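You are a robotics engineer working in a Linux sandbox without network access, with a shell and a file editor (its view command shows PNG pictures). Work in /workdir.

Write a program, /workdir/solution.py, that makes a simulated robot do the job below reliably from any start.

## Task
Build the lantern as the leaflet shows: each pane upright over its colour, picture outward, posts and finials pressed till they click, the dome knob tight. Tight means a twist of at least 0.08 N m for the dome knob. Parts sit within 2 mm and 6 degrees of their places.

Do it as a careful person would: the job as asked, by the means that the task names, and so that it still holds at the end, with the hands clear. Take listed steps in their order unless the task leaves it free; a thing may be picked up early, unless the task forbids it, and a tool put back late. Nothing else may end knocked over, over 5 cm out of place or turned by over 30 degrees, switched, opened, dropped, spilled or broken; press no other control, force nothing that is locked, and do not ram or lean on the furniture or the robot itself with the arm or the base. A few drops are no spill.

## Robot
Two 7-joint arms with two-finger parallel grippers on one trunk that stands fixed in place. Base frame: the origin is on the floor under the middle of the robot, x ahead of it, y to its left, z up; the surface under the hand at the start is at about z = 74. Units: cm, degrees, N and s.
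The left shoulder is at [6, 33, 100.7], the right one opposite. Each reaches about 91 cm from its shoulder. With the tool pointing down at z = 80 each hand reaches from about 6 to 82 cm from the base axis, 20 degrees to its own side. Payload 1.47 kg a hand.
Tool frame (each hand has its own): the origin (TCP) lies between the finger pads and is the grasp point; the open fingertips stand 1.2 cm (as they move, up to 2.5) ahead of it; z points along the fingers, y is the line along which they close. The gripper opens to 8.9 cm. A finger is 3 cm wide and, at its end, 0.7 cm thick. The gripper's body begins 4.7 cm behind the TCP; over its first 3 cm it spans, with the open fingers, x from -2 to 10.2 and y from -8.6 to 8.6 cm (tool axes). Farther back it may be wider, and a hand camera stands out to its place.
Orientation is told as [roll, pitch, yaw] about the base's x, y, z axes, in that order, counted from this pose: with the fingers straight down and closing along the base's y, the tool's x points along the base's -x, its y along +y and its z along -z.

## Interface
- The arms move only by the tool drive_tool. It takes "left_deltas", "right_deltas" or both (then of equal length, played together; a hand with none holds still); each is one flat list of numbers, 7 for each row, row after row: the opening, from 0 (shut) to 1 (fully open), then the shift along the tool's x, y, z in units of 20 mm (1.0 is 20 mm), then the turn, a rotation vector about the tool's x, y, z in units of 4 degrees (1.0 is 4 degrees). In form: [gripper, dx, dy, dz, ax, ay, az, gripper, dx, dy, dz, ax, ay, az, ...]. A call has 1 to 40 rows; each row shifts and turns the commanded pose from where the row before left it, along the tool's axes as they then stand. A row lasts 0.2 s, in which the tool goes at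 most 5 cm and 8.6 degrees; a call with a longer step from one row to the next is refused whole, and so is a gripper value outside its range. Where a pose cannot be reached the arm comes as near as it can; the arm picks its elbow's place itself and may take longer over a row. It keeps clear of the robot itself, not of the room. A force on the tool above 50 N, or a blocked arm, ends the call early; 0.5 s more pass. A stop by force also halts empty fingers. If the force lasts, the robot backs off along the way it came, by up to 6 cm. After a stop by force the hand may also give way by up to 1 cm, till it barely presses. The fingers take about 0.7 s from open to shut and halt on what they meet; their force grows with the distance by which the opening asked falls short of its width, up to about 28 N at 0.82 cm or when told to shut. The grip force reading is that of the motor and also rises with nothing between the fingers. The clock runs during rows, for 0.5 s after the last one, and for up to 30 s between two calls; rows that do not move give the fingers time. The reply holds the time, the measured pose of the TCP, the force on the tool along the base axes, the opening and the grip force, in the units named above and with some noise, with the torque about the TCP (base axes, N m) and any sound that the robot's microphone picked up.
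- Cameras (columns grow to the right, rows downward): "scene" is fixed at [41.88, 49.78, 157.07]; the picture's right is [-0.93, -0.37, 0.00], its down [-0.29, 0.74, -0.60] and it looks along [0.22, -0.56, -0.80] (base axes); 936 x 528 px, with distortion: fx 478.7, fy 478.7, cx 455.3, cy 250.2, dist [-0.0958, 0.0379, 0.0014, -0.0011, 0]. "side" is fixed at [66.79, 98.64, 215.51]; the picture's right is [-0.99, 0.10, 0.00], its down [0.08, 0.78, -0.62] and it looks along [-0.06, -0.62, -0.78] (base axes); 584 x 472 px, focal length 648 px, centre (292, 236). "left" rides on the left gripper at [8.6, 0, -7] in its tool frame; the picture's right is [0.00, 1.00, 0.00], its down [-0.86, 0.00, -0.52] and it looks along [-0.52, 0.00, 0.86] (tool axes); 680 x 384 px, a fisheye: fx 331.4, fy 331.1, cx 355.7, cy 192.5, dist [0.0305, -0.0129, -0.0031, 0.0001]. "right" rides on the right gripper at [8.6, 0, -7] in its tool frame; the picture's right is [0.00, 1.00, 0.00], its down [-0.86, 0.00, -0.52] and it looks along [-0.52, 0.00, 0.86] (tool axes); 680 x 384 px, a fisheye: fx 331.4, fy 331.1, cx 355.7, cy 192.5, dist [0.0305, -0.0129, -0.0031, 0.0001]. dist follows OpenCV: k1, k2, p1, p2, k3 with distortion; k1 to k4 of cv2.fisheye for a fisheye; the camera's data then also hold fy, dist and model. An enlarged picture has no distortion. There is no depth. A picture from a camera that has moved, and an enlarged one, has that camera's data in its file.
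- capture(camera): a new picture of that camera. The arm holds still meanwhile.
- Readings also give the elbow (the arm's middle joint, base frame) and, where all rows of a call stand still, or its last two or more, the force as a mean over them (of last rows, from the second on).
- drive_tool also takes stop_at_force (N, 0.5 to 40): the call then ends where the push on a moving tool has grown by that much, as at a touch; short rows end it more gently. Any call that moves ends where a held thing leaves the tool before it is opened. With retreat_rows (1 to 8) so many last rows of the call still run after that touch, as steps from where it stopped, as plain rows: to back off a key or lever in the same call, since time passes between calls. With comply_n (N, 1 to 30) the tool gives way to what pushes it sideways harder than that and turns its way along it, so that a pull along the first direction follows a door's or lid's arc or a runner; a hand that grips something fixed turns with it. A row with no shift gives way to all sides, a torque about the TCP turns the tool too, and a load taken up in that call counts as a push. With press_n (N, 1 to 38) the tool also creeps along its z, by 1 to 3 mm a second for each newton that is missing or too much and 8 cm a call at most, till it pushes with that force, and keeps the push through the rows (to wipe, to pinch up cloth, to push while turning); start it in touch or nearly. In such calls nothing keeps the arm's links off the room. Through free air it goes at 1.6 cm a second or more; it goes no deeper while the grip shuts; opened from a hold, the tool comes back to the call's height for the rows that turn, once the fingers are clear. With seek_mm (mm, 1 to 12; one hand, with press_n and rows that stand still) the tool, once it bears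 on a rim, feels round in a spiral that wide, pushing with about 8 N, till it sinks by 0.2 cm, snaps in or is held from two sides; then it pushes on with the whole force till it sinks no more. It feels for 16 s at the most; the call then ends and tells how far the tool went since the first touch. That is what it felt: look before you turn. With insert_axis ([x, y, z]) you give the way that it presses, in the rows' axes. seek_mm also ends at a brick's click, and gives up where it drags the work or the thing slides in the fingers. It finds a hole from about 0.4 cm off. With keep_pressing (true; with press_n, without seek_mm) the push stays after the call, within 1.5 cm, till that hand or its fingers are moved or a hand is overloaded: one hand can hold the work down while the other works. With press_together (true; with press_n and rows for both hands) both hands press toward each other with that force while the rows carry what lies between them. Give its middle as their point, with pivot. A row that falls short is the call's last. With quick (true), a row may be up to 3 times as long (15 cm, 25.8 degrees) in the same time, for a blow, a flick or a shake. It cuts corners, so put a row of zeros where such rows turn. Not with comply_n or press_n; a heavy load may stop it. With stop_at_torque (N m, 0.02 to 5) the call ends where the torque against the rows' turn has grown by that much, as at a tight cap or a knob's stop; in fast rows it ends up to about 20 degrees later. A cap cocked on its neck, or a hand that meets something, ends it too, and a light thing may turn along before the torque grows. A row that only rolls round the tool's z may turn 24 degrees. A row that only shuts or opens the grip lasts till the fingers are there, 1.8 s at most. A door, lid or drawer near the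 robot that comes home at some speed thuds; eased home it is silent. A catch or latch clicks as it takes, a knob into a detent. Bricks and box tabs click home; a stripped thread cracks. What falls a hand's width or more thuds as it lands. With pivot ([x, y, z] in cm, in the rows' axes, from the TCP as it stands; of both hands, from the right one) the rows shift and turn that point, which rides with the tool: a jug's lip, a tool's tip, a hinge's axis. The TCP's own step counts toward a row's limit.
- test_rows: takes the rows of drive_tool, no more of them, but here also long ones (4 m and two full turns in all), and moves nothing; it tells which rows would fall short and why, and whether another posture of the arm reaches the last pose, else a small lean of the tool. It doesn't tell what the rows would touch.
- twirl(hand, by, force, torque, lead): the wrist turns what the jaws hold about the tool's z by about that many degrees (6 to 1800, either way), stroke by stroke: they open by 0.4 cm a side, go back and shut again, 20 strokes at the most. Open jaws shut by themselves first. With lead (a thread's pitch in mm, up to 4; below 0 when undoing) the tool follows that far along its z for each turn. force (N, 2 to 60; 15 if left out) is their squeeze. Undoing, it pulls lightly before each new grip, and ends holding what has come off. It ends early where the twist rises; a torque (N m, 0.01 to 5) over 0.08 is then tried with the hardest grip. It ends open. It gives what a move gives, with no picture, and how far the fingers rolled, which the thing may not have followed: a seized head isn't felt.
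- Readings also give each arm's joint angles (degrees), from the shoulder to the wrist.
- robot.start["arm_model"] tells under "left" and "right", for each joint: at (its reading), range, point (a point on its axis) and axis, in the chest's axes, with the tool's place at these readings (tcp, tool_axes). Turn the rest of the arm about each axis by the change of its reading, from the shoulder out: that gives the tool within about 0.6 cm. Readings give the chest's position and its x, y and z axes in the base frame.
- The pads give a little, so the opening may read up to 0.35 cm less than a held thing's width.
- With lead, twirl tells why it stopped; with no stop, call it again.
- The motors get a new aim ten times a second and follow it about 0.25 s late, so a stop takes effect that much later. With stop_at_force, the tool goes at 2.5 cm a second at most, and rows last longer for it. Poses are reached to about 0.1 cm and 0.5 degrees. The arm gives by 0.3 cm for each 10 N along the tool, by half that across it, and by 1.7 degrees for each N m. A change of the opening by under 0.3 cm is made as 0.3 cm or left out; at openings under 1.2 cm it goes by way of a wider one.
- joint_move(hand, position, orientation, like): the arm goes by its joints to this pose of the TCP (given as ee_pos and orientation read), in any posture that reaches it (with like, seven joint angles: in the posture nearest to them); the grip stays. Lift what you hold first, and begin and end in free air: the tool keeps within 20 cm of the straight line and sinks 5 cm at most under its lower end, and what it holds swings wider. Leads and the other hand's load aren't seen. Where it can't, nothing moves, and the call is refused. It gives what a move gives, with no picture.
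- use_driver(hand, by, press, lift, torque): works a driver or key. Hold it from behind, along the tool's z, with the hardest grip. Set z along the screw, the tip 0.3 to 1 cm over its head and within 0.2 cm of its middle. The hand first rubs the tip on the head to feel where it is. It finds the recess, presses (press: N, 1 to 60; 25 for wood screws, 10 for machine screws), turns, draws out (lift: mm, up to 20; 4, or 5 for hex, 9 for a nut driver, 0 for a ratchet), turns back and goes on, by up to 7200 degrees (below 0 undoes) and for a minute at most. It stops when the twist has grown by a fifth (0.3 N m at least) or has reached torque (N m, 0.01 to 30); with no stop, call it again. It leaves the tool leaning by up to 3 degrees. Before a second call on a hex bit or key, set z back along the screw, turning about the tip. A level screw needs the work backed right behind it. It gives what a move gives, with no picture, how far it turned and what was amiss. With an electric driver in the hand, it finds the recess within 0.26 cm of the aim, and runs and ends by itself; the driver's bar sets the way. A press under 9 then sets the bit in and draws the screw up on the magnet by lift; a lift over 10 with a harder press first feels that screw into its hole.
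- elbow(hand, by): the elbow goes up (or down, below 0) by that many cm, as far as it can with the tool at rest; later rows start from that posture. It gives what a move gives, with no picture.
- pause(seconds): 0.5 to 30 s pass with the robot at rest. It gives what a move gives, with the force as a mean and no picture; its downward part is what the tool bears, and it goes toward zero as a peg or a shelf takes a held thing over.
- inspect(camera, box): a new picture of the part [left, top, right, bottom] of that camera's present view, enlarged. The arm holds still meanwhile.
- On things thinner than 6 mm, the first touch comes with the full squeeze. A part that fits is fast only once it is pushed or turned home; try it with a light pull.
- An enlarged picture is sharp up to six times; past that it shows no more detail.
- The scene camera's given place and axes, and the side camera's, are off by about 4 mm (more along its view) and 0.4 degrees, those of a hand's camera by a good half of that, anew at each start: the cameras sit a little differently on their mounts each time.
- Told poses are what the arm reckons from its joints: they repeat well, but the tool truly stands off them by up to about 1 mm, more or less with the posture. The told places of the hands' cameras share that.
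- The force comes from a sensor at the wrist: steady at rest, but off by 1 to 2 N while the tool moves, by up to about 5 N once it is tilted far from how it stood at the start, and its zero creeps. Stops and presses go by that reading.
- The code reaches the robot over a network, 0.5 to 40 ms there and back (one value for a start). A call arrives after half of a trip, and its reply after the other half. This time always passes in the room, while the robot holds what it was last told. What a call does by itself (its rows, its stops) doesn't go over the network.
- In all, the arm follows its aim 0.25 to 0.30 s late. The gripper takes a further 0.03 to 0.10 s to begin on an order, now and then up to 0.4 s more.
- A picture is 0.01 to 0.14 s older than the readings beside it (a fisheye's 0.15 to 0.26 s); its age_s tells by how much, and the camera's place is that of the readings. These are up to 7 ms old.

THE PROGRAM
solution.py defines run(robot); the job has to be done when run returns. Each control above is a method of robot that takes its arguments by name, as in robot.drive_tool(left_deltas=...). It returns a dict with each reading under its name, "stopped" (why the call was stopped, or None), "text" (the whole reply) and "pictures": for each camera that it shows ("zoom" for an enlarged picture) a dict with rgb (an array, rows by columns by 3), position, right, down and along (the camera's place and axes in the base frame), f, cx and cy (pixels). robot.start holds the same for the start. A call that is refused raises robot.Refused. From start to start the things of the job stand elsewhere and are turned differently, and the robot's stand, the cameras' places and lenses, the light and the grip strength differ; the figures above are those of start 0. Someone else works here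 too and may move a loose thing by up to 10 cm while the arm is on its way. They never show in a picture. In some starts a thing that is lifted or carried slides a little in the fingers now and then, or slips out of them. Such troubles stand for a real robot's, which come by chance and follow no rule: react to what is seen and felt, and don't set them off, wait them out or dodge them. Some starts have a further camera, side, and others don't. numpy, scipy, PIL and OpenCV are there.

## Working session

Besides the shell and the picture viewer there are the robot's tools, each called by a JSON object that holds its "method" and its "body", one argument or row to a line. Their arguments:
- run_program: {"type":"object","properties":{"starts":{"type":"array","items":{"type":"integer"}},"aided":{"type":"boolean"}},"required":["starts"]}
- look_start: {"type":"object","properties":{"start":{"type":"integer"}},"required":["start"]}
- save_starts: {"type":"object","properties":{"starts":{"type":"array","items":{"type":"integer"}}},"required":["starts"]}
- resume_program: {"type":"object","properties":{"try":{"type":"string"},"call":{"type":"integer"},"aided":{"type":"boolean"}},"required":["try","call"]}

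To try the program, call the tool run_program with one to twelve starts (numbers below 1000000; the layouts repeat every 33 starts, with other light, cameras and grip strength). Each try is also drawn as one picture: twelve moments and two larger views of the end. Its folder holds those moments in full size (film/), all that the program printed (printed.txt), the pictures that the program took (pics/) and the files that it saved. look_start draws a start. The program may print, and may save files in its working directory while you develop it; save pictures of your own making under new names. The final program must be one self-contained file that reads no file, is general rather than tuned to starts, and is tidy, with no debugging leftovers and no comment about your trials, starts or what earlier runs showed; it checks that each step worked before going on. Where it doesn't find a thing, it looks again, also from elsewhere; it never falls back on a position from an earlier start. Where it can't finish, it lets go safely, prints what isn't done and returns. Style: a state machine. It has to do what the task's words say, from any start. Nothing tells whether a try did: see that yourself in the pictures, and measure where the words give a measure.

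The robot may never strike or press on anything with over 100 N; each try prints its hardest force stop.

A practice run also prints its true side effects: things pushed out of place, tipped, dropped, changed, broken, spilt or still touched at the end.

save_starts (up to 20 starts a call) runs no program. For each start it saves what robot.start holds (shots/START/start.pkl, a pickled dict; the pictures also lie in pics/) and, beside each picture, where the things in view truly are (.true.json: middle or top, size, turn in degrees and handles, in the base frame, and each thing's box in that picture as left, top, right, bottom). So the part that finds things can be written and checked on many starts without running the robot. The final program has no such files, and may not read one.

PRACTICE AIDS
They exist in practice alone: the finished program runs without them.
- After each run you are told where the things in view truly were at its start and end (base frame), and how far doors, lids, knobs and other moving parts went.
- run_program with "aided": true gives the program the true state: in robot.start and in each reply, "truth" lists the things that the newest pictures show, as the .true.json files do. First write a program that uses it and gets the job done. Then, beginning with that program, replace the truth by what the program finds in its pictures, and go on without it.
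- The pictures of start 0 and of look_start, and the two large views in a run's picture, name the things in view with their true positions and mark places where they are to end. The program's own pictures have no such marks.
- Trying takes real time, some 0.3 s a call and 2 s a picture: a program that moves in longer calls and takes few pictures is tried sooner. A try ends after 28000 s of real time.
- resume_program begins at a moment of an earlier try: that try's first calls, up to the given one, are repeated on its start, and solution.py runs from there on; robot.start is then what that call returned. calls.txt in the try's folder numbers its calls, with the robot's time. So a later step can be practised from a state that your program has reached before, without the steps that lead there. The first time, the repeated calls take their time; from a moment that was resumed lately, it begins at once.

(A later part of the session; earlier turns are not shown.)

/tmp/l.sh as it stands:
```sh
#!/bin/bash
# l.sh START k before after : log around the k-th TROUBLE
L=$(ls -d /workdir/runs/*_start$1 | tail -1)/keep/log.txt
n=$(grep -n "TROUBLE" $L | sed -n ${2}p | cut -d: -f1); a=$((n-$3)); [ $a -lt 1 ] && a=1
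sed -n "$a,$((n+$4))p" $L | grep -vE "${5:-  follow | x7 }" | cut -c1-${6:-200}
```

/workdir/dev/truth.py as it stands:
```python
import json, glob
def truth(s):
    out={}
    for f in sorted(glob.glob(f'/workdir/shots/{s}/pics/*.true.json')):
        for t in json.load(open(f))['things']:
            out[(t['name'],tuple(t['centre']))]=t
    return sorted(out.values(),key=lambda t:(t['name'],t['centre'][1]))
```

```bash
cd /workdir; /tmp/l.sh 627 1 75 45 " x7 |guess|  follow|view|test:" 150 | grep -vE "fit (base|post) x1" | head -60; sed -n 90,130p dev/plantest.py
```

```text
 249  434.1    fly left True 3s [ 38.8  31.9 113.3] lean 26 cam 123 [-51. -42.  21. 126.  40.  94.  91.] slack 25.8
 250  434.1    plan joining post True 4s
 250  434.1 PICK [539s] post right JOIN [63.7 -3.8 76.8] cost 0.0 lean 0 w 1.6
 256  446.9    grip 0.00 -> 1.60 [ 0.1 -0.   0.2]
 257  448.4 JOIN [552s]
 259  453.5    fly right True 7s [63.6 -3.8 89.9] lean 0 cam 0 [ -8.  55.  62.  71. -48.  80.  50.] slack 6.3
 261  453.5    fit post x2 support 0.60 [ 0.11 -0.01 -0.07] [-0.  -0.7 -0.1]
 261  453.5    fit post x2 support 0.59 [ 0.11 -0.01 -0.07] [-0.  -0.7 -0.1]
 261  453.5    fit post x2 support 0.58 [ 0.11 -0.01 -0.06] [ 0.  -0.6 -0.2]
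 264  456.3    fit post x2 support 0.68 [-0.01 -0.03 -0.01] [-0.3  0.1  0. ]
 264  456.3    fit post x2 support 0.68 [-0.01 -0.03 -0.02] [-0.3  0.1  0. ]
 264  456.3    fit post x2 support 0.68 [-0.01 -0.02 -0.02] [-0.3  0.1 -0.1]
 274  469.6    feel 0.75 left 0.00 z 85.77 force [0.  0.3 0. ] aside [ 0.01 -0.01] calls 6
 279  475.4    feel 1.15 left 0.85 z 85.47 force [-0.5 -0.4  5.3] aside [0.01 0.05] calls 5
 282  479.3    grip 3.20 -> 3.20 [ 0.  -0.   0.2]
 283  481.6 VERIFY [600s]
 284  481.6 CHOOSE [601s]
 284  481.6 FASTEN [601s]
 286  487.9    fly right True 5s [63.4 -3.9 95.1] lean 0 cam 120 [-10.  59.  76.  65. -57.  92. -68.] slack 4.9
 296  500.8    HEARD snap
 296  500.8    feel 2.00 left 1.47 z 89.21 force [-0.6 -1.   9.3] aside [0.   0.04] calls 8
 297  501.9    short right [-0.02 -0.02  0.39] [-13.  63.  75.  72. -60.  86. -66.] [-0.8 -0.8  5.4] t: 501.9 left_ee_pos: [38.8, 31.85, 113.31] left_
 299  504.7 CHOOSE [626s]
 300  504.7    plan joining post True 0s
 300  504.7 PICK [626s] post right JOIN [54.3  5.6 76.7] cost 0.0 lean 0 w 1.6
 305  520.0    grip 0.00 -> 1.60 [-0.2  0.1  0.1]
 306  521.5 JOIN [640s]
 308  526.6    fly right True 7s [54.3  5.7 89.8] lean 0 cam 0 [ -4.  51.  66.  82. -47.  76.  64.] slack 9.0
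 310  526.6    fit post x2 support 0.72 [ 0.06 -0.12 -0.12] [-0.4 -0.2  0.2]
 310  526.6    fit post x2 support 0.71 [ 0.05 -0.12 -0.12] [-0.4 -0.2  0.2]
 310  526.6    fit post x2 support 0.71 [ 0.06 -0.12 -0.12] [-0.4 -0.2  0.2]
 314  531.0    fit post x2 support 0.73 [-0.05 -0.02  0.02] [-0.2  0.3 -0.1]
 314  531.0    fit post x2 support 0.73 [-0.05 -0.02  0.02] [-0.2  0.3 -0.1]
 314  531.0    fit post x2 support 0.73 [-0.05 -0.02  0.02] [-0.2  0.3 -0.1]
 322  541.8    feel 0.75 left 0.33 z 86.13 force [-0.5 -1.2  4.2] aside [-0.01  0.01] calls 5
 334  556.4    feel 0.75 left 0.35 z 86.12 force [-1.1 -0.9  5.4] aside [-0.08  0.03] calls 6
 346  571.1    feel 0.75 left 0.32 z 86.17 force [ 1.  -0.5  4.1] aside [0.03 0.04] calls 5
 359  587.0    feel 0.75 left 0.33 z 86.12 force [-1.   0.3  5.7] aside [-0.02  0.11] calls 6
 370  600.5    feel 0.75 left 0.47 z 86.26 force [-0.4 -1.   4.3] aside [0.01 0.  ] calls 4
 381  614.0    feel 0.75 left 0.55 z 86.29 force [-0.7 -1.2  5.4] aside [0.01 0.02] calls 4
 393  628.9    feel 0.75 left 0.34 z 86.11 force [ 0.7 -0.3  4.9] aside [0.05 0.  ] calls 5
 405  643.5    feel 0.75 left 0.36 z 86.19 force [-0.4 -0.5  4.1] aside [0.   0.04] calls 5
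 416  657.0    feel 0.75 left 0.51 z 86.29 force [-0.3 -0.9  5.9] aside [0.04 0.01] calls 4
 419  660.5 !! TROUBLE the post does not go in
 419  660.5 RECOVER [846s]
 424  666.2    fly left True 3s [ 38.6  35.6 113.7] lean 28 cam 121 [-51. -37.  16. 124.  38.  94.  85.] slack 24.7
 426  666.2    fit base x2 support 0.73 [-0.02  0.    0.01] [0.1 0.2 0.2]
 426  666.2 CHOOSE [855s]
 427  666.2    plan joining post True 0s
 427  666.2 JOIN [855s]
 429  668.9    fly right True 3s [54.3  5.6 89.8] lean 1 cam 1 [ -5.  52.  66.  82. -48.  76.  63.] slack 9.2
 431  668.9    fit post x2 support 0.69 [ 0.02  0.   -0.02] [ 0.2  0.3 -0. ]
 431  668.9    fit post x2 support 0.69 [ 0.01 -0.   -0.02] [ 0.2  0.3 -0. ]
 431  668.9    fit post x2 support 0.69 [ 0.02  0.01 -0.02] [ 0.3  0.2 -0. ]
 434  671.8    fit post x2 support 0.73 [-0.    0.    0.02] [ 0.1  0.  -0. ]
 434  671.8    fit post x2 support 0.73 [-0.    0.    0.02] [ 0.  0. -0.]
 434  671.8    fit post x2 support 0.73 [-0.    0.    0.02] [ 0.  0. -0.]
 445  686.2    feel 0.75 left -0.01 z 85.71 force [ 0.1  0.1 -0. ] aside [-0.03  0.01] calls 7
 448  689.7    feel 1.08 left 0.88 z 85.51 force [-0.4 -0.5  4. ] aside [0.04 0.03] calls 3
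 451  693.5    grip 3.00 -> 3.00 [-0.1 -0.1  0. ]
  for n in map(int,sys.argv[1:]):
    F,link,B,P,pl,b=setup(n); out=[]; t0=time.time(); TOPS.clear()
    try:
        for step in B.steps:
            if step is B.posts:
                me=type('X',(),dict(bench=B,planner=pl,failures=0,detours=collections.Counter()))
                for k in range(12):
                    for small in Builder.candidates(me):
                        if small.shape is POST: j=None; break
                        t1=time.time(); j=pl.next_job(small,False); dt=time.time()-t1
                        out.append(f'{(small.middle-b)[:2].round(0).astype(int)}'+(f'>{"su" if j.goal[2,2]>.8 and small.lies else "mv"}{j.hand.name[0]}{(j.goal[:2,3]-b[:2]).round(0).astype(int)}' if j else 'NONE')+(f'{dt:.0f}s' if dt>3 else ''))
                        me.detours[small]+=1
                        if j: break
                    if not j: break
                    do(j,P,B,pl)
                out.append('||')
            for part in sorted(step,key=lambda p:norm(flat(p.middle))):
                if build(part,P,B,pl,out,b) and HANDLING[part.shape.name].fastened:
                    gs=list(top_grasps(KNOB,[0]) if part is B.knob else pressing_grasps(part.shape)); r=next(pl.grips(part,gs,0.25),None)
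                    if r is None: out.append('NOFASTEN')
                    elif r[1].cost>0: out.append(f'press{r[1].cost*5:.0f}')
    except Trouble as e: out.append(f'TROUBLE {e} {part.shape.name}')
    print(n,b[:2],f'{time.time()-t0:.0f}s tests {F.tests} swings {F.swings} carries {len(TOPS)} h {np.mean(TOPS):.1f}',' '.join(out),flush=True)
```

```bash
cd /workdir; /tmp/l.sh 631 2 45 45 " x7 |guess|  follow|view|test:" 150 | head -64
```

```text
 305  540.1    fit post x1 support 0.84 [-0.01  0.    0.07] [ 0.2 -0.1 -0.3]
 305  540.1 CHOOSE [613s]
 305  540.1 FASTEN [613s]
 307  546.2    fly right True 5s [58.4 -8.7 95.2] lean 0 cam 120 [-21.  35.  61.  90. -32.  74. -76.] slack 11.1
 308  546.2    fit base x1 support 0.75 [ 0.01 -0.05  0.05] [-0.1 -0.3 -0. ]
 320  562.9    HEARD snap
 320  562.9    feel 2.00 left 1.35 z 89.15 force [-2.3 -3.4 21.2] aside [0.15 0.07] calls 11
 324  568.0 CHOOSE [645s]
 325  568.0    plan joining post True 0s
 325  568.0 PICK [645s] post right JOIN [49.2  0.7 76.7] cost 0.0 lean 0 w 1.6
 327  576.3    fit post x1 support 0.91 [-0.04 -0.01  0.  ] [ 0.   0.3 -1.9]
 327  576.3    fit post x1 support 0.91 [-0.04 -0.    0.01] [ 0.1  0.3 -1.9]
 330  583.0    grip 0.00 -> 1.60 [0.  0.1 0.4]
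 331  584.8 JOIN [659s]
 333  589.6    fly right True 7s [49.2  0.7 90. ] lean 0 cam -0 [  1.  24.  43. 104. -19.  60.  51.] slack 15.7
 335  589.6    fit base x1 support 0.90 [0.02 0.06 0.05] [-0.3  0.2  0. ]
 335  589.6    fit base x1 support 0.89 [ 0.22 -0.04  0.23] [-0.2 -0.2  0.2]
 335  589.6    fit post x2 support 0.71 [ 0.06 -0.12 -0.14] [-0.7 -0.1 -0. ]
 335  589.6    fit post x2 support 0.71 [ 0.06 -0.12 -0.14] [-0.7 -0.1 -0.1]
 335  589.6    fit post x2 support 0.71 [ 0.06 -0.12 -0.14] [-0.6 -0.1 -0. ]
 338  592.5    fit base x1 support 0.90 [ 0.01 -0.01  0.04] [-0.3  0.2  0. ]
 338  592.5    fit base x1 support 0.90 [ 0.21 -0.05  0.21] [-0.2 -0.2  0.1]
 338  592.5    fit post x2 support 0.71 [0.01 0.03 0.01] [ 0.2 -0.1  0.2]
 338  592.5    fit post x2 support 0.72 [0.01 0.03 0.01] [ 0.2 -0.1  0.2]
 338  592.5    fit post x2 support 0.72 [0.01 0.03 0.02] [ 0.3 -0.1  0.2]
 348  606.0    feel 0.75 left 0.21 z 86.18 force [-0.5 -0.8  4.6] aside [ 0.   -0.02] calls 6
 360  621.0    feel 0.75 left 0.31 z 86.23 force [-0.8 -0.7  4. ] aside [-0.03  0.02] calls 5
 372  635.9    feel 0.75 left 0.30 z 86.17 force [ 1.  -0.1  5. ] aside [ 0.12 -0.02] calls 6
 387  654.4    feel 0.75 left 0.22 z 86.14 force [-1.4 -0.6  6.2] aside [0.01 0.06] calls 7
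 388  655.6    short right [0.02 0.1  0.38] [  1.  28.  42. 106. -22.  55.  53.] [-0.4  0.5  0.1] t: 655.6 left_ee_pos: [33.86, 26.99, 113.29] left_or
 398  668.2    feel 0.75 left 0.46 z 86.36 force [-1.1 -1.4  5.7] aside [0.05 0.02] calls 5
 407  679.0    feel 0.75 left 0.41 z 86.35 force [-1.  -0.8  5.9] aside [-0.01  0.03] calls 5
 419  694.1    feel 0.75 left 0.33 z 86.20 force [ 0.  -0.8  4. ] aside [0.11 0.03] calls 5
 432  710.3    feel 0.75 left 0.26 z 86.23 force [-1.6 -0.8  6.4] aside [0.05 0.05] calls 6
 433  711.5    short right [0.09 0.04 0.29] [  1.  27.  41. 107. -21.  54.  52.] [0.4 0.8 1.1] t: 711.5 left_ee_pos: [33.86, 27.0, 113.29] left_orient
 443  724.3    feel 0.75 left 0.46 z 86.35 force [-0.1 -0.6  4. ] aside [0.01 0.  ] calls 4
 445  726.6 !! TROUBLE the post does not go in
 445  726.6 RECOVER [871s]
 450  732.4    fly left True 3s [ 33.5  30.7 113.7] lean 28 cam 121 [-65. -54.  21. 130.  45. 109.  80.] slack 28.3
 452  732.4    fit base x2 support 0.76 [ 0.04 -0.03  0.05] [-0.2  0.1  0.5]
 452  732.4 CHOOSE [881s]
 453  732.4    plan joining post True 0s
 453  732.4 JOIN [882s]
 455  735.2    fly right True 3s [49.2  0.6 89.9] lean 0 cam 0 [  1.  24.  42. 104. -18.  60.  50.] slack 15.8
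 457  735.2    fit base x1 support 0.92 [-0.07 -0.05  0.02] [-0.3  0.3  0. ]
 457  735.2    fit base x1 support 0.89 [ 0.26 -0.08  0.18] [-0.2 -0.2  0.1]
 457  735.2    fit post x2 support 0.69 [-0.01 -0.03 -0.04] [-0.   0.1  0. ]
 457  735.2    fit post x2 support 0.69 [-0.01 -0.03 -0.04] [-0.   0.1  0. ]
 457  735.2    fit post x2 support 0.68 [-0.01 -0.03 -0.04] [0.  0.1 0. ]
 461  739.4    fit base x1 support 0.91 [0.02 0.04 0.01] [-0.2  0.3  0. ]
 461  739.4    fit base x1 support 0.88 [ 0.23 -0.06  0.24] [-0.2 -0.3  0.1]
 461  739.4    fit post x2 support 0.72 [0.01 0.02 0.01] [ 0.2 -0.1  0.1]
 461  739.4    fit post x2 support 0.72 [0.01 0.02 0.01] [ 0.2 -0.1  0.1]
 461  739.4    fit post x2 support 0.71 [0.01 0.02 0.01] [ 0.2 -0.1  0.1]
 471  752.9    feel 0.75 left 0.00 z 85.93 force [ 0. -0. -0.] aside [-0.03 -0.04] calls 6
 476  758.8    feel 1.23 left 0.86 z 85.56 force [-0.4 -0.8  5. ] aside [0.04 0.05] calls 5
 479  762.7    grip 3.00 -> 3.00 [-0.  -0.2  0.1]
 480  765.1 VERIFY [928s]
 481  765.1    fit base x1 support 0.92 [-0.02 -0.04 -0.  ] [-0.3  0.2  0.2]
 481  765.1    fit post x1 support 0.91 [-0.03  0.03  0.03] [ 0.   0.1 -0. ]
 481  765.1 CHOOSE [929s]
 481  765.1 FASTEN [929s]
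 483  771.4    fly right True 5s [48.9  0.5 95.1] lean 0 cam 121 [-16.  30.  67.  99. -30.  71. -63.] slack 14.1
 484  771.4    fit base x1 support 0.87 [-0.03 -0.05  0.08] [ 0.2 -0.   0.1]
```

```bash
cd /workdir; /tmp/l.sh 630 2 6 700 " x7 |guess|  follow|view|test:|fly|fit |SURVEY|RECOVER|short" 400 | sed -E 's/mat \[.*post r[^|]*\|//; s/\| dome.*//' | head -75 | cut -c1-260
```

```text
 453  782.3    grip 0.00 -> 0.29 [0.7 0.  0.1]
 454  784.3 JOIN [930s]
 456  788.0    HEARD thud
 456  788.0    stopped drive_tool stopped in row 15 (left hand): the held thing left the tool; the commanded pose is now the measured one
 456  788.0 !! TROUBLE the pane slipped out of the fingers
 470  815.3    SWING right [-15. -48.   0. 133.  24.  87. 107.] [ 33.7 -30.2 113.6]
 497  863.3    survey missing [] 7s
 497  863.3       pane r [59.0, 22.4, 75.3] t1 h0 | pane r [43.0, 22.3, 75.4] t1 h0 | pane [54.7, 16.8, 76.6] t90 h90 | pane [59.2, 17.2, 80.4] t5 h-180 | pane [42.9, 27.5, 80.5] t0 h-180 | pane [59.0, 27.5, 80.5] t0 h180 
 497  863.3 CHOOSE [1005s]
 498  863.3    plan joining pane True 5s
 498  863.3 PICK [1010s] pane left JOIN [58.7  0.8 77.1] cost 0.0 lean 0 w 0.3
 505  885.4    grip 0.00 -> 0.29 [-0.3  0.2  0.1]
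 506  887.6 JOIN [1025s]
 522  910.4    feel 1.10 left 0.79 z 95.55 force [-1.   1.   4.8] aside [-0.02  0.01] calls 5
 535  926.4    feel 1.10 left 0.74 z 95.49 force [-1.1  0.5  4.9] aside [0.01 0.02] calls 6
 552  947.1    feel 1.10 left 0.02 z 94.75 force [-0.4  0.4  0.3] aside [-0.02  0.01] calls 9
 558  957.5    feel 8.60 left 0.00 z 86.15 force [0.6 1.1 0.1] aside [-0.03 -0.07] calls 6
 564  964.5    feel 1.38 left 0.89 z 85.66 force [-1.2  1.   4.4] aside [0.01 0.03] calls 6
 567  968.4    grip 1.90 -> 1.88 [-0.1  0.2  0.3]
 568  970.8 VERIFY [1144s]
 569  970.8 CHOOSE [1145s]
 576  984.6    found pane [54.58 17.02 76.43] tilt 90 heading 91 13.7s
 580 1009.5    plan offering pane True 14s
 580 1009.5 PICK [1183s] pane right OFFER [45.   4.9 92.3] cost 3.9 lean 90 w 8.5
 586 1025.0    feel 0.60 left 0.41 z 77.48 force [-0.2 -0.5  1.7] aside [0.01 0.03] calls 2
 589 1029.5    grip 0.00 -> 0.00 [-2.9 -0.7 10.9]
 590 1032.3    grip 8.90 -> 8.87 [-0.2 -0.2  0.1]
 591 1034.7 !! TROUBLE the fingers did not close well on the pane
 620 1088.1    survey missing [] 4s
 620 1088.1       pane r [59.1, 22.4, 75.3] t1 h0 | pane r [43.0, 22.3, 75.4] t1 h0 | pane [55.1, 17.1, 76.5] t90 h90 | pane [42.9, 27.5, 80.5] t1 h-179 | pane [59.0, 27.5, 80.5] t1 h179 
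 620 1088.1 CHOOSE [1247s]
 626 1100.8    found pane [55.07 17.14 76.54] tilt 90 heading 90 13.5s
 629 1118.8    plan offering pane True 10s
 629 1118.8 PICK [1279s] pane right OFFER [45.   4.9 92.3] cost 3.9 lean 90 w 8.5
 635 1134.6    feel 0.60 left 0.50 z 77.42 force [-0.8 -0.9  3. ] aside [-0.03  0.02] calls 2
 638 1140.0    stopped drive_tool stopped in row 1 (right hand): the held thing left the tool; the commanded pose is now the measured one
 638 1140.0    grip 0.00 -> 0.00 [-3.5 -0.4 10.5]
 639 1142.0    grip 8.90 -> 8.87 [-0.3  0.1  0.4]
 640 1144.3 !! TROUBLE the fingers did not close well on the pane
 669 1197.7    survey missing [] 7s
 669 1197.7       pane r [59.1, 22.3, 75.3] t1 h0 | pane r [43.0, 22.3, 75.5] t1 h0 | pane [56.6, 17.2, 77.1] t90 h91 | pane [42.9, 27.5, 80.5] t1 h180 | pane [59.0, 27.4, 80.6] t1 h180 
 669 1197.7 CHOOSE [1352s]
 675 1212.8    found pane [56.64 17.28 76.91] tilt 90 heading 90 13.0s
 676 1212.8    plan pushing pane True 7s
 676 1212.8 PUSH [1386s] pane left PUSH [51.5 15.3 76.9] cost 1.0 lean 90 w 0.0
 688 1246.0    feel 2.00 left 0.01 z 80.03 force [-0.  -0.1  0. ] aside [ 0.01 -0.05] calls 10
 689 1250.4    pressed [-5.27  3.01 -1.3 ] of [-5.3   3.06  0.  ] [-0.1 -0.3  2.7]
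 694 1256.5    grip 0.00 -> 0.00 [-0.   0.1 -0.1]
 695 1258.8 CHOOSE [1418s]
 701 1266.3    found pane [53.43 18.6  75.63] tilt 90 heading 91 9.7s
 701 1266.3    plan offering pane False 1s
 702 1266.3    plan pushing pane True 8s
 702 1266.3 PUSH [1446s] pane left PUSH [53.5 28.7 75.6] cost 0.0 lean 90 w 0.0
 709 1291.2    feel 2.00 left 1.14 z 77.35 force [-1.3 -0.4  2.5] aside [0.02 0.  ] calls 5
 710 1296.4    stopped drive_tool stopped in row 24 (left hand): the force on the tool changed by as much as was asked; the commanded pose now lies on the row's line, as far along as t
 710 1296.4    pressed [-0.03  8.54  0.01] of [ 0.  15.1  0. ] [-0.8  1.2  1.6]
 713 1300.1    grip 0.00 -> 0.00 [-0.2 -0.1  0. ]
 714 1302.5 CHOOSE [1476s]
 720 1312.2    found pane [52.96 27.16 75.55] tilt 91 heading 94 8.7s
 720 1312.2    plan offering pane False 1s
 721 1312.2    plan pushing pane True 7s
 721 1312.2 PUSH [1503s] pane left PUSH [49.4  7.7 75.6] cost 2.6 lean 102 w 0.0
 728 1339.0    feel 2.00 left 1.17 z 77.60 force [-1.5 -0.2  3.9] aside [-0.02  0.  ] calls 5
 730 1348.4    pressed [ -3.88 -14.71   0.01] of [ -3.91 -14.59   0.  ] [-1.6  0.6  3.6]
 733 1352.1    grip 0.00 -> 0.00 [-0.1  0.1  0.2]
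 734 1354.4 CHOOSE [1544s]
 740 1362.1    found pane [50.04 13.08 74.91] tilt 90 heading 83 12.7s
 740 1362.1    plan offering pane False 2s
 740 1362.1    plan moving pane False 1s
 741 1362.1    plan pushing pane True 11s
 741 1362.1 PUSH [1580s] pane left PUSH [43.6  9.7 74.9] cost 2.6 lean 88 w 0.0
 746 1394.0    feel 2.00 left 1.53 z 77.61 force [-1.2 -0.2  2.7] aside [0.01 0.02] calls 3
 747 1398.4    pressed [-5.79  1.53  0.  ] of [-5.91  1.58  0.  ] [ 2.7 -1.3  3. ]
 751 1403.2    grip 0.00 -> 0.00 [-0.  -0.1 -0.1]
 752 1405.6 CHOOSE [1616s]
```

```bash
cd /workdir; ls dev dev/src dev/exp; wc -l dev/src/*; cat dev/src/70_builder.py
```

```text
dev:
build.py
calib2.pkl
core.py
droptest.py
edit.py
exp
lib0.py
montage.py
off.py
phys.py
pic.py
plantest.py
showdrop.py
src
src_024
src_026
src_028
src_032
src_033
src_034
src_035
src_035a
truth.py
why.py

dev/exp:
calib.py
dbg.py
drop.py
edge.py
gather.py
geom.py
limit.py
phys1.py
phys2.py
phys3.py
phys4.py
phys5.py
resume.py
surveyonly.py
t1.py
trace.py

dev/src:
00_head.py
10_arm.py
20_view.py
30_shapes.py
40_fit.py
45_search.py
50_bench.py
60_pilot.py
65_plan.py
70_builder.py
   176 dev/src/00_head.py
   302 dev/src/10_arm.py
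   138 dev/src/20_view.py
   221 dev/src/30_shapes.py
   107 dev/src/40_fit.py
   247 dev/src/45_search.py
   367 dev/src/50_bench.py
   193 dev/src/60_pilot.py
   442 dev/src/65_plan.py
   422 dev/src/70_builder.py
  2615 total


# ---------------------------------------------------------------------------------------------
# The state machine
# ---------------------------------------------------------------------------------------------

PATIENCE = 14  # failures in a row after which the job is given up
FUMBLES = 3  # failures with a part in the hand after which it is set down
DETOURS = 8  # how often a part may be set down or held out before that counts as a failure
TOUCH = 4.0  # N with which a part is felt into its place
BEARING = 3.0  # N with which the fingertips bear down while they push a part along
PRESS = 45.0  # N up to which a post or a finial is pressed till it clicks
TWIST = 0.12  # N m to which the knob is tightened
SEARCH = [(0, 0), (-0.14, 0), (0.14, 0), (0, 0.14), (0, -0.14), (-0.26, 0), (0.26, 0), (0, 0.26),
          (0, -0.26)]


class State(Enum):
    SURVEY = auto()
    CHOOSE = auto()
    PICK = auto()
    SET_DOWN = auto()
    OFFER = auto()
    PUSH = auto()
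    JOIN = auto()
    VERIFY = auto()
    FASTEN = auto()
    CHECK = auto()
    RECOVER = auto()
    FINISH = auto()
    DONE = auto()


class Builder:
    """Each state is a method of the same name that returns the next state or raises Trouble."""

    def __init__(self, robot):
        self.link = Link(robot)
        self.bench = Bench()
        self.pilot = Pilot(self.link, self.bench)
        self.planner = Planner(self.pilot, self.bench)
        self.job = None
        self.calibrated = False
        self.failures = self.fumbles = self.presses = 0
        self.detours = collections.Counter()
        self.silent = []

    def run(self):
        state = State.SURVEY
        while state is not State.DONE:
            self.planner.doubt = 0.5 * self.failures
            self.pilot.berth = BERTH + 4 * min(self.failures, 2)
            try:
                state = getattr(self, state.name.lower())()
            except Trouble as trouble:
                print(f"{state.name.lower()}: {trouble}")
                self.failures += 1
                self.fumbles = self.fumbles + 1 if self.pilot.holder else 0
                state = State.RECOVER if self.failures < PATIENCE else State.FINISH

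    def survey(self):
        """Looks over the whole table, after a failure from other places, and finds every thing."""
        bench, pilot = self.bench, self.pilot
        shift = self.planner.dice.uniform(-1, 1, 3) * (3, 6, 2) * min(self.failures, 1)
        views = {hand: pilot.overview(hand, shift) for hand in pilot.hands}
        if not all(views.values()):
            raise Trouble("a hand cannot get to where it sees the table")
        if not self.calibrated:
            self.calibrate(views)
        missing = bench.survey(sum(views.values(), []))
        if missing and self.failures < 2:
            raise Trouble(f"the {missing[0].shape.name} is not to be seen")
        return State.CHOOSE

    def calibrate(self, views):
        """Finds each camera's colour cast, and how it sits on its mount, by views of the base."""
        bench, base = self.bench, self.bench.base
        for hand in views:
            hand.gain = white_balance(views[hand])
        bench.find_bearings(Chart(sum(views.values(), [])))
        for hand in reversed(views):
            self.pilot.park(self.pilot.other(hand))
            hand.opening, hand.mount = 0.0, np.eye(4)
            pictures = views[hand] + self.pilot.circle_round(hand, base)
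            if refine([base], pictures, NO_BOXES, base.pose, (0.3, 0.3, 0.08, 0.3, 0.3, 1.5),
                      (0.2, 0.2, 0.3, 0.4, 0.4, 0.4)) < GOOD_FIT:
                raise Trouble("the base is not where it was")
        bench.set_height(base.pose[2, 3])
        self.calibrated = True

    def choose(self):
        """Takes up the next step of the leaflet and plans it."""
        bench, planner, holder = self.bench, self.planner, self.pilot.holder
        for hand in self.pilot.hands:
            if hand.wound_up:
                self.pilot.park(hand)
        if not all(part.fast for part in bench.members):
            return State.FASTEN
        if not bench.step:
            return State.CHECK
        parts = [holder.part] if holder else self.candidates()
        for part in parts:
            unsure = part.shape.profile or part.fallen or self.failures
            if unsure and not holder and not bench.is_racked(part):
                bench.find_again(part, list(itertools.islice(self.pilot.close_views(part, 5.0), 2)))
                if self.adopt(part):
                    return State.CHOOSE
            self.job = planner.next_job(part, self.fumbles >= FUMBLES)
            if self.job:
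                ready = self.job.hand.part or self.job.aim is Aim.PUSH
                return State[self.job.aim.name] if ready else State.PICK
            self.detours[part] += part not in bench.step
        for part in parts if self.failures > 1 else ():
            self.job = part in bench.step and planner.pushing(part, anywhere=True)
            if self.job:
                return State.PUSH
        raise Trouble(f"the {bench.step[0].shape.name} is not to be seen or not to be gripped")

    def candidates(self):
        """The parts to take next: any that is in the lantern's way, then those of the step, then
        those that are close to one of these. Before the posts, small parts that the lantern would
        hem in are taken to a better place."""
        bench, planner = self.bench, self.planner
        loose = [part for part in bench.known(*bench.members) if part.shape.looks]
        movable = [part for part in loose if self.detours[part] < 2
                   and (part.shape.profile or part.fallen or self.failures > 3)]
        early = [part for part in loose if clearance(part.boxes, bench.finished.boxes) < 0.3]
        if bench.step == bench.posts:
            early += [part for part in movable
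                      if part.shape.profile and planner.hemmed_in(part, part)]
        wanted = sorted({*early, *loose} & {*early, *bench.step}, key=lambda part: (
            part not in early, part.lies, norm(flat(part.middle))
            + 20 * planner.doubt * planner.dice.random()))
        gaps = {part: clearance(part.boxes, grown(boxes_of(wanted), planner.doubt))
                for part in movable if part not in wanted}
        return wanted + sorted((part for part in gaps if gaps[part] < 2.9), key=gaps.get)

    def adopt(self, part):
        """Counts a part as built in if it has come to rest in a seat."""
        bench, how = self.bench, HANDLING[part.shape.name]
        for seat in itertools.chain(*bench.free_seats(part)) if part in bench.step else ():
            pose = bench.seat_pose(seat)
            if is_at(part, moved(pose, Z * how.rest * (not part.fast)), 0.3, 4):
                part.seat, part.pose = seat, pose
                return True
        return False

    def pick(self):
        """Looks at the part from just before it, grips it, and lifts it free or takes it over."""
        bench, pilot, giver = self.bench, self.pilot, self.pilot.holder
        hand, part, grasp = self.job.hand, self.job.part, self.job.grasp
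        hand.opening = grasp.opening
        pilot.follow(hand, self.job.way)
        if giver:
            bench.fit_held(giver, pilot.both_views(giver, part.corners))
        elif not bench.is_hidden(part, hand.pose):
            enough = GOOD_FIT if part.shape is PANE else FAIR_FIT
            if not bench.fit_loose(part, [zoom(hand, part.corners, 1.5)], enough):
                raise Trouble(f"the {part.shape.name} is not where it was")
        lift = self.planner.lift(part)
        self.approach(hand, part.pose @ inv(grasp.hold))
        if grasp.flush:
            hand.feel_down(0.6, 1.5)
            hand.ease()
        hand.grip(0.0)
        least = min(grasp.least, grasp.width)
        if not max(least - 0.4, least / 2) < hand.width < grasp.width + 0.3:
            hand.let_go(grasp.opening, APPROACH)
            raise Trouble(f"the fingers did not close well on the {part.shape.name}")
        hand.part, hand.hold, hand.held_width = part, inv(hand.pose) @ part.pose, hand.width
        part.fast = not HANDLING[part.shape.name].fastened
        if giver:
            giver.let_go(giver.width + 1.6, APPROACH + 4)
        elif hand.shift(Z * lift, step=0.6):
            raise Trouble(f"the {part.shape.name} does not come free")
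        return State[self.job.aim.name]

    @staticmethod
    def approach(hand, tool):
        """Brings the open fingers around a part."""
        hand.settle(backed(tool, APPROACH - 0.5), 0.06)
        hand.tare()
        hand.drive(blend(hand.pose, tool, shift=0.5), stop_at_force=8)
        if norm(hand.pose[:3, 3] - tool[:3, 3]) > 0.3:
            hand.let_go(hand.opening, APPROACH)
            raise Trouble("the fingers met something on their way")
        hand.ease()

    def carry(self):
        """Takes the part over its goal."""
        low, high = self.job.heights
        self.pilot.travel(self.job.hand, self.over_goal(high), leeway(self.over_goal(low)))

    def over_goal(self, height):
        """The tool's pose with the part that it holds so high over its goal."""
        job = self.job
        goal = job.goal if job.seat is None else self.bench.seat_pose(job.seat)
        return moved(goal, Z * height) @ inv(job.hand.hold)

    def release(self):
        hand = self.job.hand
        hand.ease()
        hand.let_go(max(self.job.grasp.opening, hand.width + 1.0), APPROACH)
        self.fumbles = 0

    def count_detour(self):
        part = self.job.part
        self.detours[part] += 1
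        if self.detours[part] > DETOURS:
            raise Trouble(f"the {part.shape.name} does not get to where it can be built in")

    def set_down(self):
        """Sets the part down by touch. One that is set on its foot tips upright."""
        hand, part, goal = self.job.hand, self.job.part, self.job.goal
        self.carry()
        if part.shape is PANE and not part.lies:
            self.bench.fit_held(hand, self.pilot.both_views(hand, part.corners))
            self.feel_in(1.6, 0.8)
        else:
            hand.tare()
            hand.feel_down(self.job.heights[1] - 0.8, TOUCH + 2, step=1.0)
            hand.ease()
            hand.tare()
        hand.feel_down(hand.pose[2, 3] - self.over_goal(-0.4)[2, 3], 1.5)
        if hand.pose[2, 3] - self.over_goal(0.0)[2, 3] > 1.5:
            raise Trouble(f"something is in the way of the {part.shape.name}")
        self.release()
        tips_upright = part.shape.profile and not part.lies
        part.pose = levelled(goal, self.bench.mat_top) if tips_upright else goal
        self.count_detour()
        return State.CHOOSE

    def offer(self):
        """Holds the part out for the other hand, and looks how it sits and which way round."""
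        hand, part = self.job.hand, self.job.part
        self.carry()
        self.bench.fit_held(hand, self.pilot.both_views(hand, part.corners))
        self.count_detour()
        return State.CHOOSE

    def push(self):
        """Sets the shut fingertips down behind the part and pushes it along. For a pane they have
        to stay on the ground."""
        hand, part = self.job.hand, self.job.part
        hand.opening = 0.0
        self.pilot.follow(hand, self.job.way)
        tool, way = part.pose @ inv(self.job.grasp.hold), (self.job.goal - part.pose)[:3, 3]
        hand.drive(blend(hand.pose, moved(tool, Z * 0.6), shift=0.5), stop_at_force=8)
        hand.tare()
        hand.feel_down(2.0, 2.0, step=0.2)
        start, bearing = hand.pose, {"press_n": BEARING, "insert_axis": (-tool[2, :3]).tolist()}
        if part.shape is not PANE:
            hand.ease()
            hand.shift(Z * 0.2)
            bearing = {}
        hand.shift(way + 0.5 * unit(way), step=0.4, stop_at_force=12, **bearing)
        part.pose = moved(part.pose, unit(way) * max(0.0, gap(start, hand.pose) - 0.5))
        hand.ease()
        hand.shift(Z * 0.2 - 0.3 * unit(way))
        hand.let_go(0.0, APPROACH)
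        self.count_detour()
        return State.CHOOSE

    def join(self):
        """Lines the part up over its seat, feels it in and lets it go. One that clicks is home."""
        hand, part = self.job.hand, self.job.part
        how = HANDLING[part.shape.name]
        self.carry()
        clicks = self.link.clicks
        try:
            self.line_up(how.enter + 1.2)
            self.feel_in(how.enter, how.proof)
            if how.proof > 1.0:
                hand.feel_down(how.proof - 0.6, TOUCH + 2, step=1.5)
            if hand.feel_down(hand.pose[2, 3] - self.over_goal(how.rest - 0.8)[2, 3], TOUCH) < 0.04:
                raise Trouble(f"the {part.shape.name} does not meet its seat")
        except Trouble:
            if self.link.clicks == clicks or not how.fastened:
                raise
        part.fast = part.fast or (self.link.clicks > clicks and part is not self.bench.knob)
        self.release()
        return State.VERIFY

    def line_up(self, height):
        """Brings the part to this height over its seat, by the cameras of both hands."""
        bench, hand, part = self.bench, self.job.hand, self.job.part
        clicks = self.link.clicks
        for look in range(4):
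            bench.fit_held(hand, bench.align(*self.pilot.both_views(hand, bench.scene(part))))
            tool = self.over_goal(height)
            shift, turn = gap(tool, hand.pose), norm(spin_of(tool[:3, :3].T @ hand.pose[:3, :3]))
            if shift > 4 or turn > 15 or self.link.clicks > clicks:
                raise Trouble(f"the {part.shape.name} has slid in the fingers")
            if look and shift < 0.5 and turn < 3:
                return
            hand.settle(moved(tool, Z * max(0.0, hand.pose[2, 3] - tool[2, 3])), 0.3)
            hand.settle(tool, 0.1)

    def feel_in(self, enter, proof):
        """Lowers the part from over the height at which it enters to that at which it surely is
        in, both counted from its goal. If it is stopped, it tries a little aside."""
        hand, start = self.job.hand, self.over_goal(enter + 0.3)
        across = start[:3, 1]
        for along, aside in SEARCH:
            hand.settle(moved(start, along * np.cross(across, Z) + aside * across))
            hand.tare()
            if hand.feel_down(enter + 0.3 - proof, TOUCH) < 0.1:
                return
            hand.ease()
            hand.shift(Z * 0.4)
        raise Trouble(f"the {hand.part.shape.name} does not go in")

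    def verify(self):
        """Looks, from several sides if need be, whether the part has stayed in its seat."""
        bench, part, seat = self.bench, self.job.part, self.job.seat
        rest = HANDLING[part.shape.name].rest * (not part.fast)
        views = itertools.chain([zoom(self.job.hand, bench.scene(part))],
                                itertools.islice(self.pilot.close_views(part, 8.0), 3))
        if not any(bench.sits(part, seat, rest, view) for view in views):
            raise Trouble(f"the {part.shape.name} is not in its place")
        part.seat, part.pose = seat, bench.seat_pose(seat)
        self.failures = 0
        return State.CHOOSE

    def fasten(self):
        """Presses a post or a finial home with the fingertips, or screws the knob tight."""
        bench, pilot = self.bench, self.pilot
        part = next(part for part in bench.members if not part.fast)
        screwed = part is bench.knob
        grasps = list(top_grasps(KNOB, [0]) if screwed else pressing_grasps(part.shape))
        for hand, grasp in self.planner.grips(part, grasps, 0.25):
            pilot.park(pilot.other(hand))
            hand.opening, tool = grasp.opening, part.pose @ inv(grasp.hold)
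            if pilot.fly(hand, backed(tool, APPROACH), leeway(tool)):
                break
        else:
            raise Trouble(f"there is no way to fasten the {part.shape.name}")
        if not bench.fit_lantern([zoom(hand, bench.scene(part))]):
            raise Trouble("the lantern is not where it was")
        tool = moved(part.pose, Z * HANDLING[part.shape.name].rest) @ inv(grasp.hold)
        part.fast = self.screw(hand, tool) if screwed else self.press(hand, tool, part)
        hand.drive(blend(hand.pose, backed(hand.pose, APPROACH - 2), shift=1.5))
        if not part.fast:
            part.seat = None
            fault = "is not tight" if screwed else "did not click"
            raise Trouble(f"the {part.shape.name} {fault}")
        self.failures = self.presses = 0
        return State.CHOOSE

    def press(self, hand, tool, part):
        """Tells whether the part is home: it clicked, or has borne the full force three times."""
        hand.settle(moved(tool, Z * 0.5), 0.08)
        hand.tare()
        clicks = self.link.clicks
        hand.feel_down(2.0, PRESS)
        self.presses += hand.force[2] > 0.8 * PRESS
        hand.ease()
        if self.link.clicks == clicks and self.presses >= 3:
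            self.silent.append(part)
        return self.link.clicks > clicks or part in self.silent

    def screw(self, hand, tool):
        """Turns the knob on. Tells whether the twist rose to the one asked for."""
        self.approach(hand, tool)
        for _ in range(5):
            reply = self.link.call("twirl", hand=hand.name, by=1080, force=15, torque=TWIST,
                                   lead=1.0)
            if "rose to the torque" in str(reply["stopped"]):
                return True
        return False

    def check(self):
        """Looks over the finished lantern once more."""
        bench = self.bench
        doubtful = [bench.roof, *bench.finials, bench.knob]
        for view in itertools.islice(self.pilot.close_views(bench.roof, 3.0), 4):
            doubtful = [part for part in doubtful if not bench.sits(part, part.seat, 0.0, view)]
            if not doubtful:
                return State.FINISH
        if bench.roof not in doubtful:
            for part in doubtful:
                part.seat = None
        raise Trouble(f"the {doubtful[0].shape.name} is not in its place")

    def recover(self):
        """Takes the hands clear of everything. With a part in hand, it only looks for the lantern
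        again; else it goes on to look over the whole table."""
        pilot = self.pilot
        for hand in pilot.hands:
            hand.parked = False
            hand.drive([])
            pilot.rise(hand)
        for hand in pilot.hands:
            pilot.park(hand)
        if not pilot.holder:
            return State.SURVEY
        self.bench.find_lantern(Chart([snap(hand) for hand in pilot.hands]))
        return State.CHOOSE

    def finish(self):
        """Lowers a part that is still held, lets go, parks the hands and tells what is not done."""
        bench, pilot = self.bench, self.pilot
        for hand in pilot.hands:
            with contextlib.suppress(Trouble):
                if hand.part:
                    hand.tare()
                    height = heights(hand.part.boxes)[0] - bench.mat_top
                    hand.feel_down(height + 1, TOUCH + 2, step=1.0)
                    hand.let_go(hand.width + 1.6, APPROACH)
        for hand in pilot.hands:
            with contextlib.suppress(Trouble):
                pilot.rise(hand)
                pilot.park(hand)
        undone = [f"{part.shape.name} not {'built in' if part.seat is None else 'fastened'}"
                  for part in itertools.chain(*bench.steps)
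                  if part.seat is None or not part.fast or part in self.silent]
        print("Not done: " + ", ".join(undone) if undone else "The lantern is built.")
        return State.DONE


def run(robot):
    Builder(robot).run()
```

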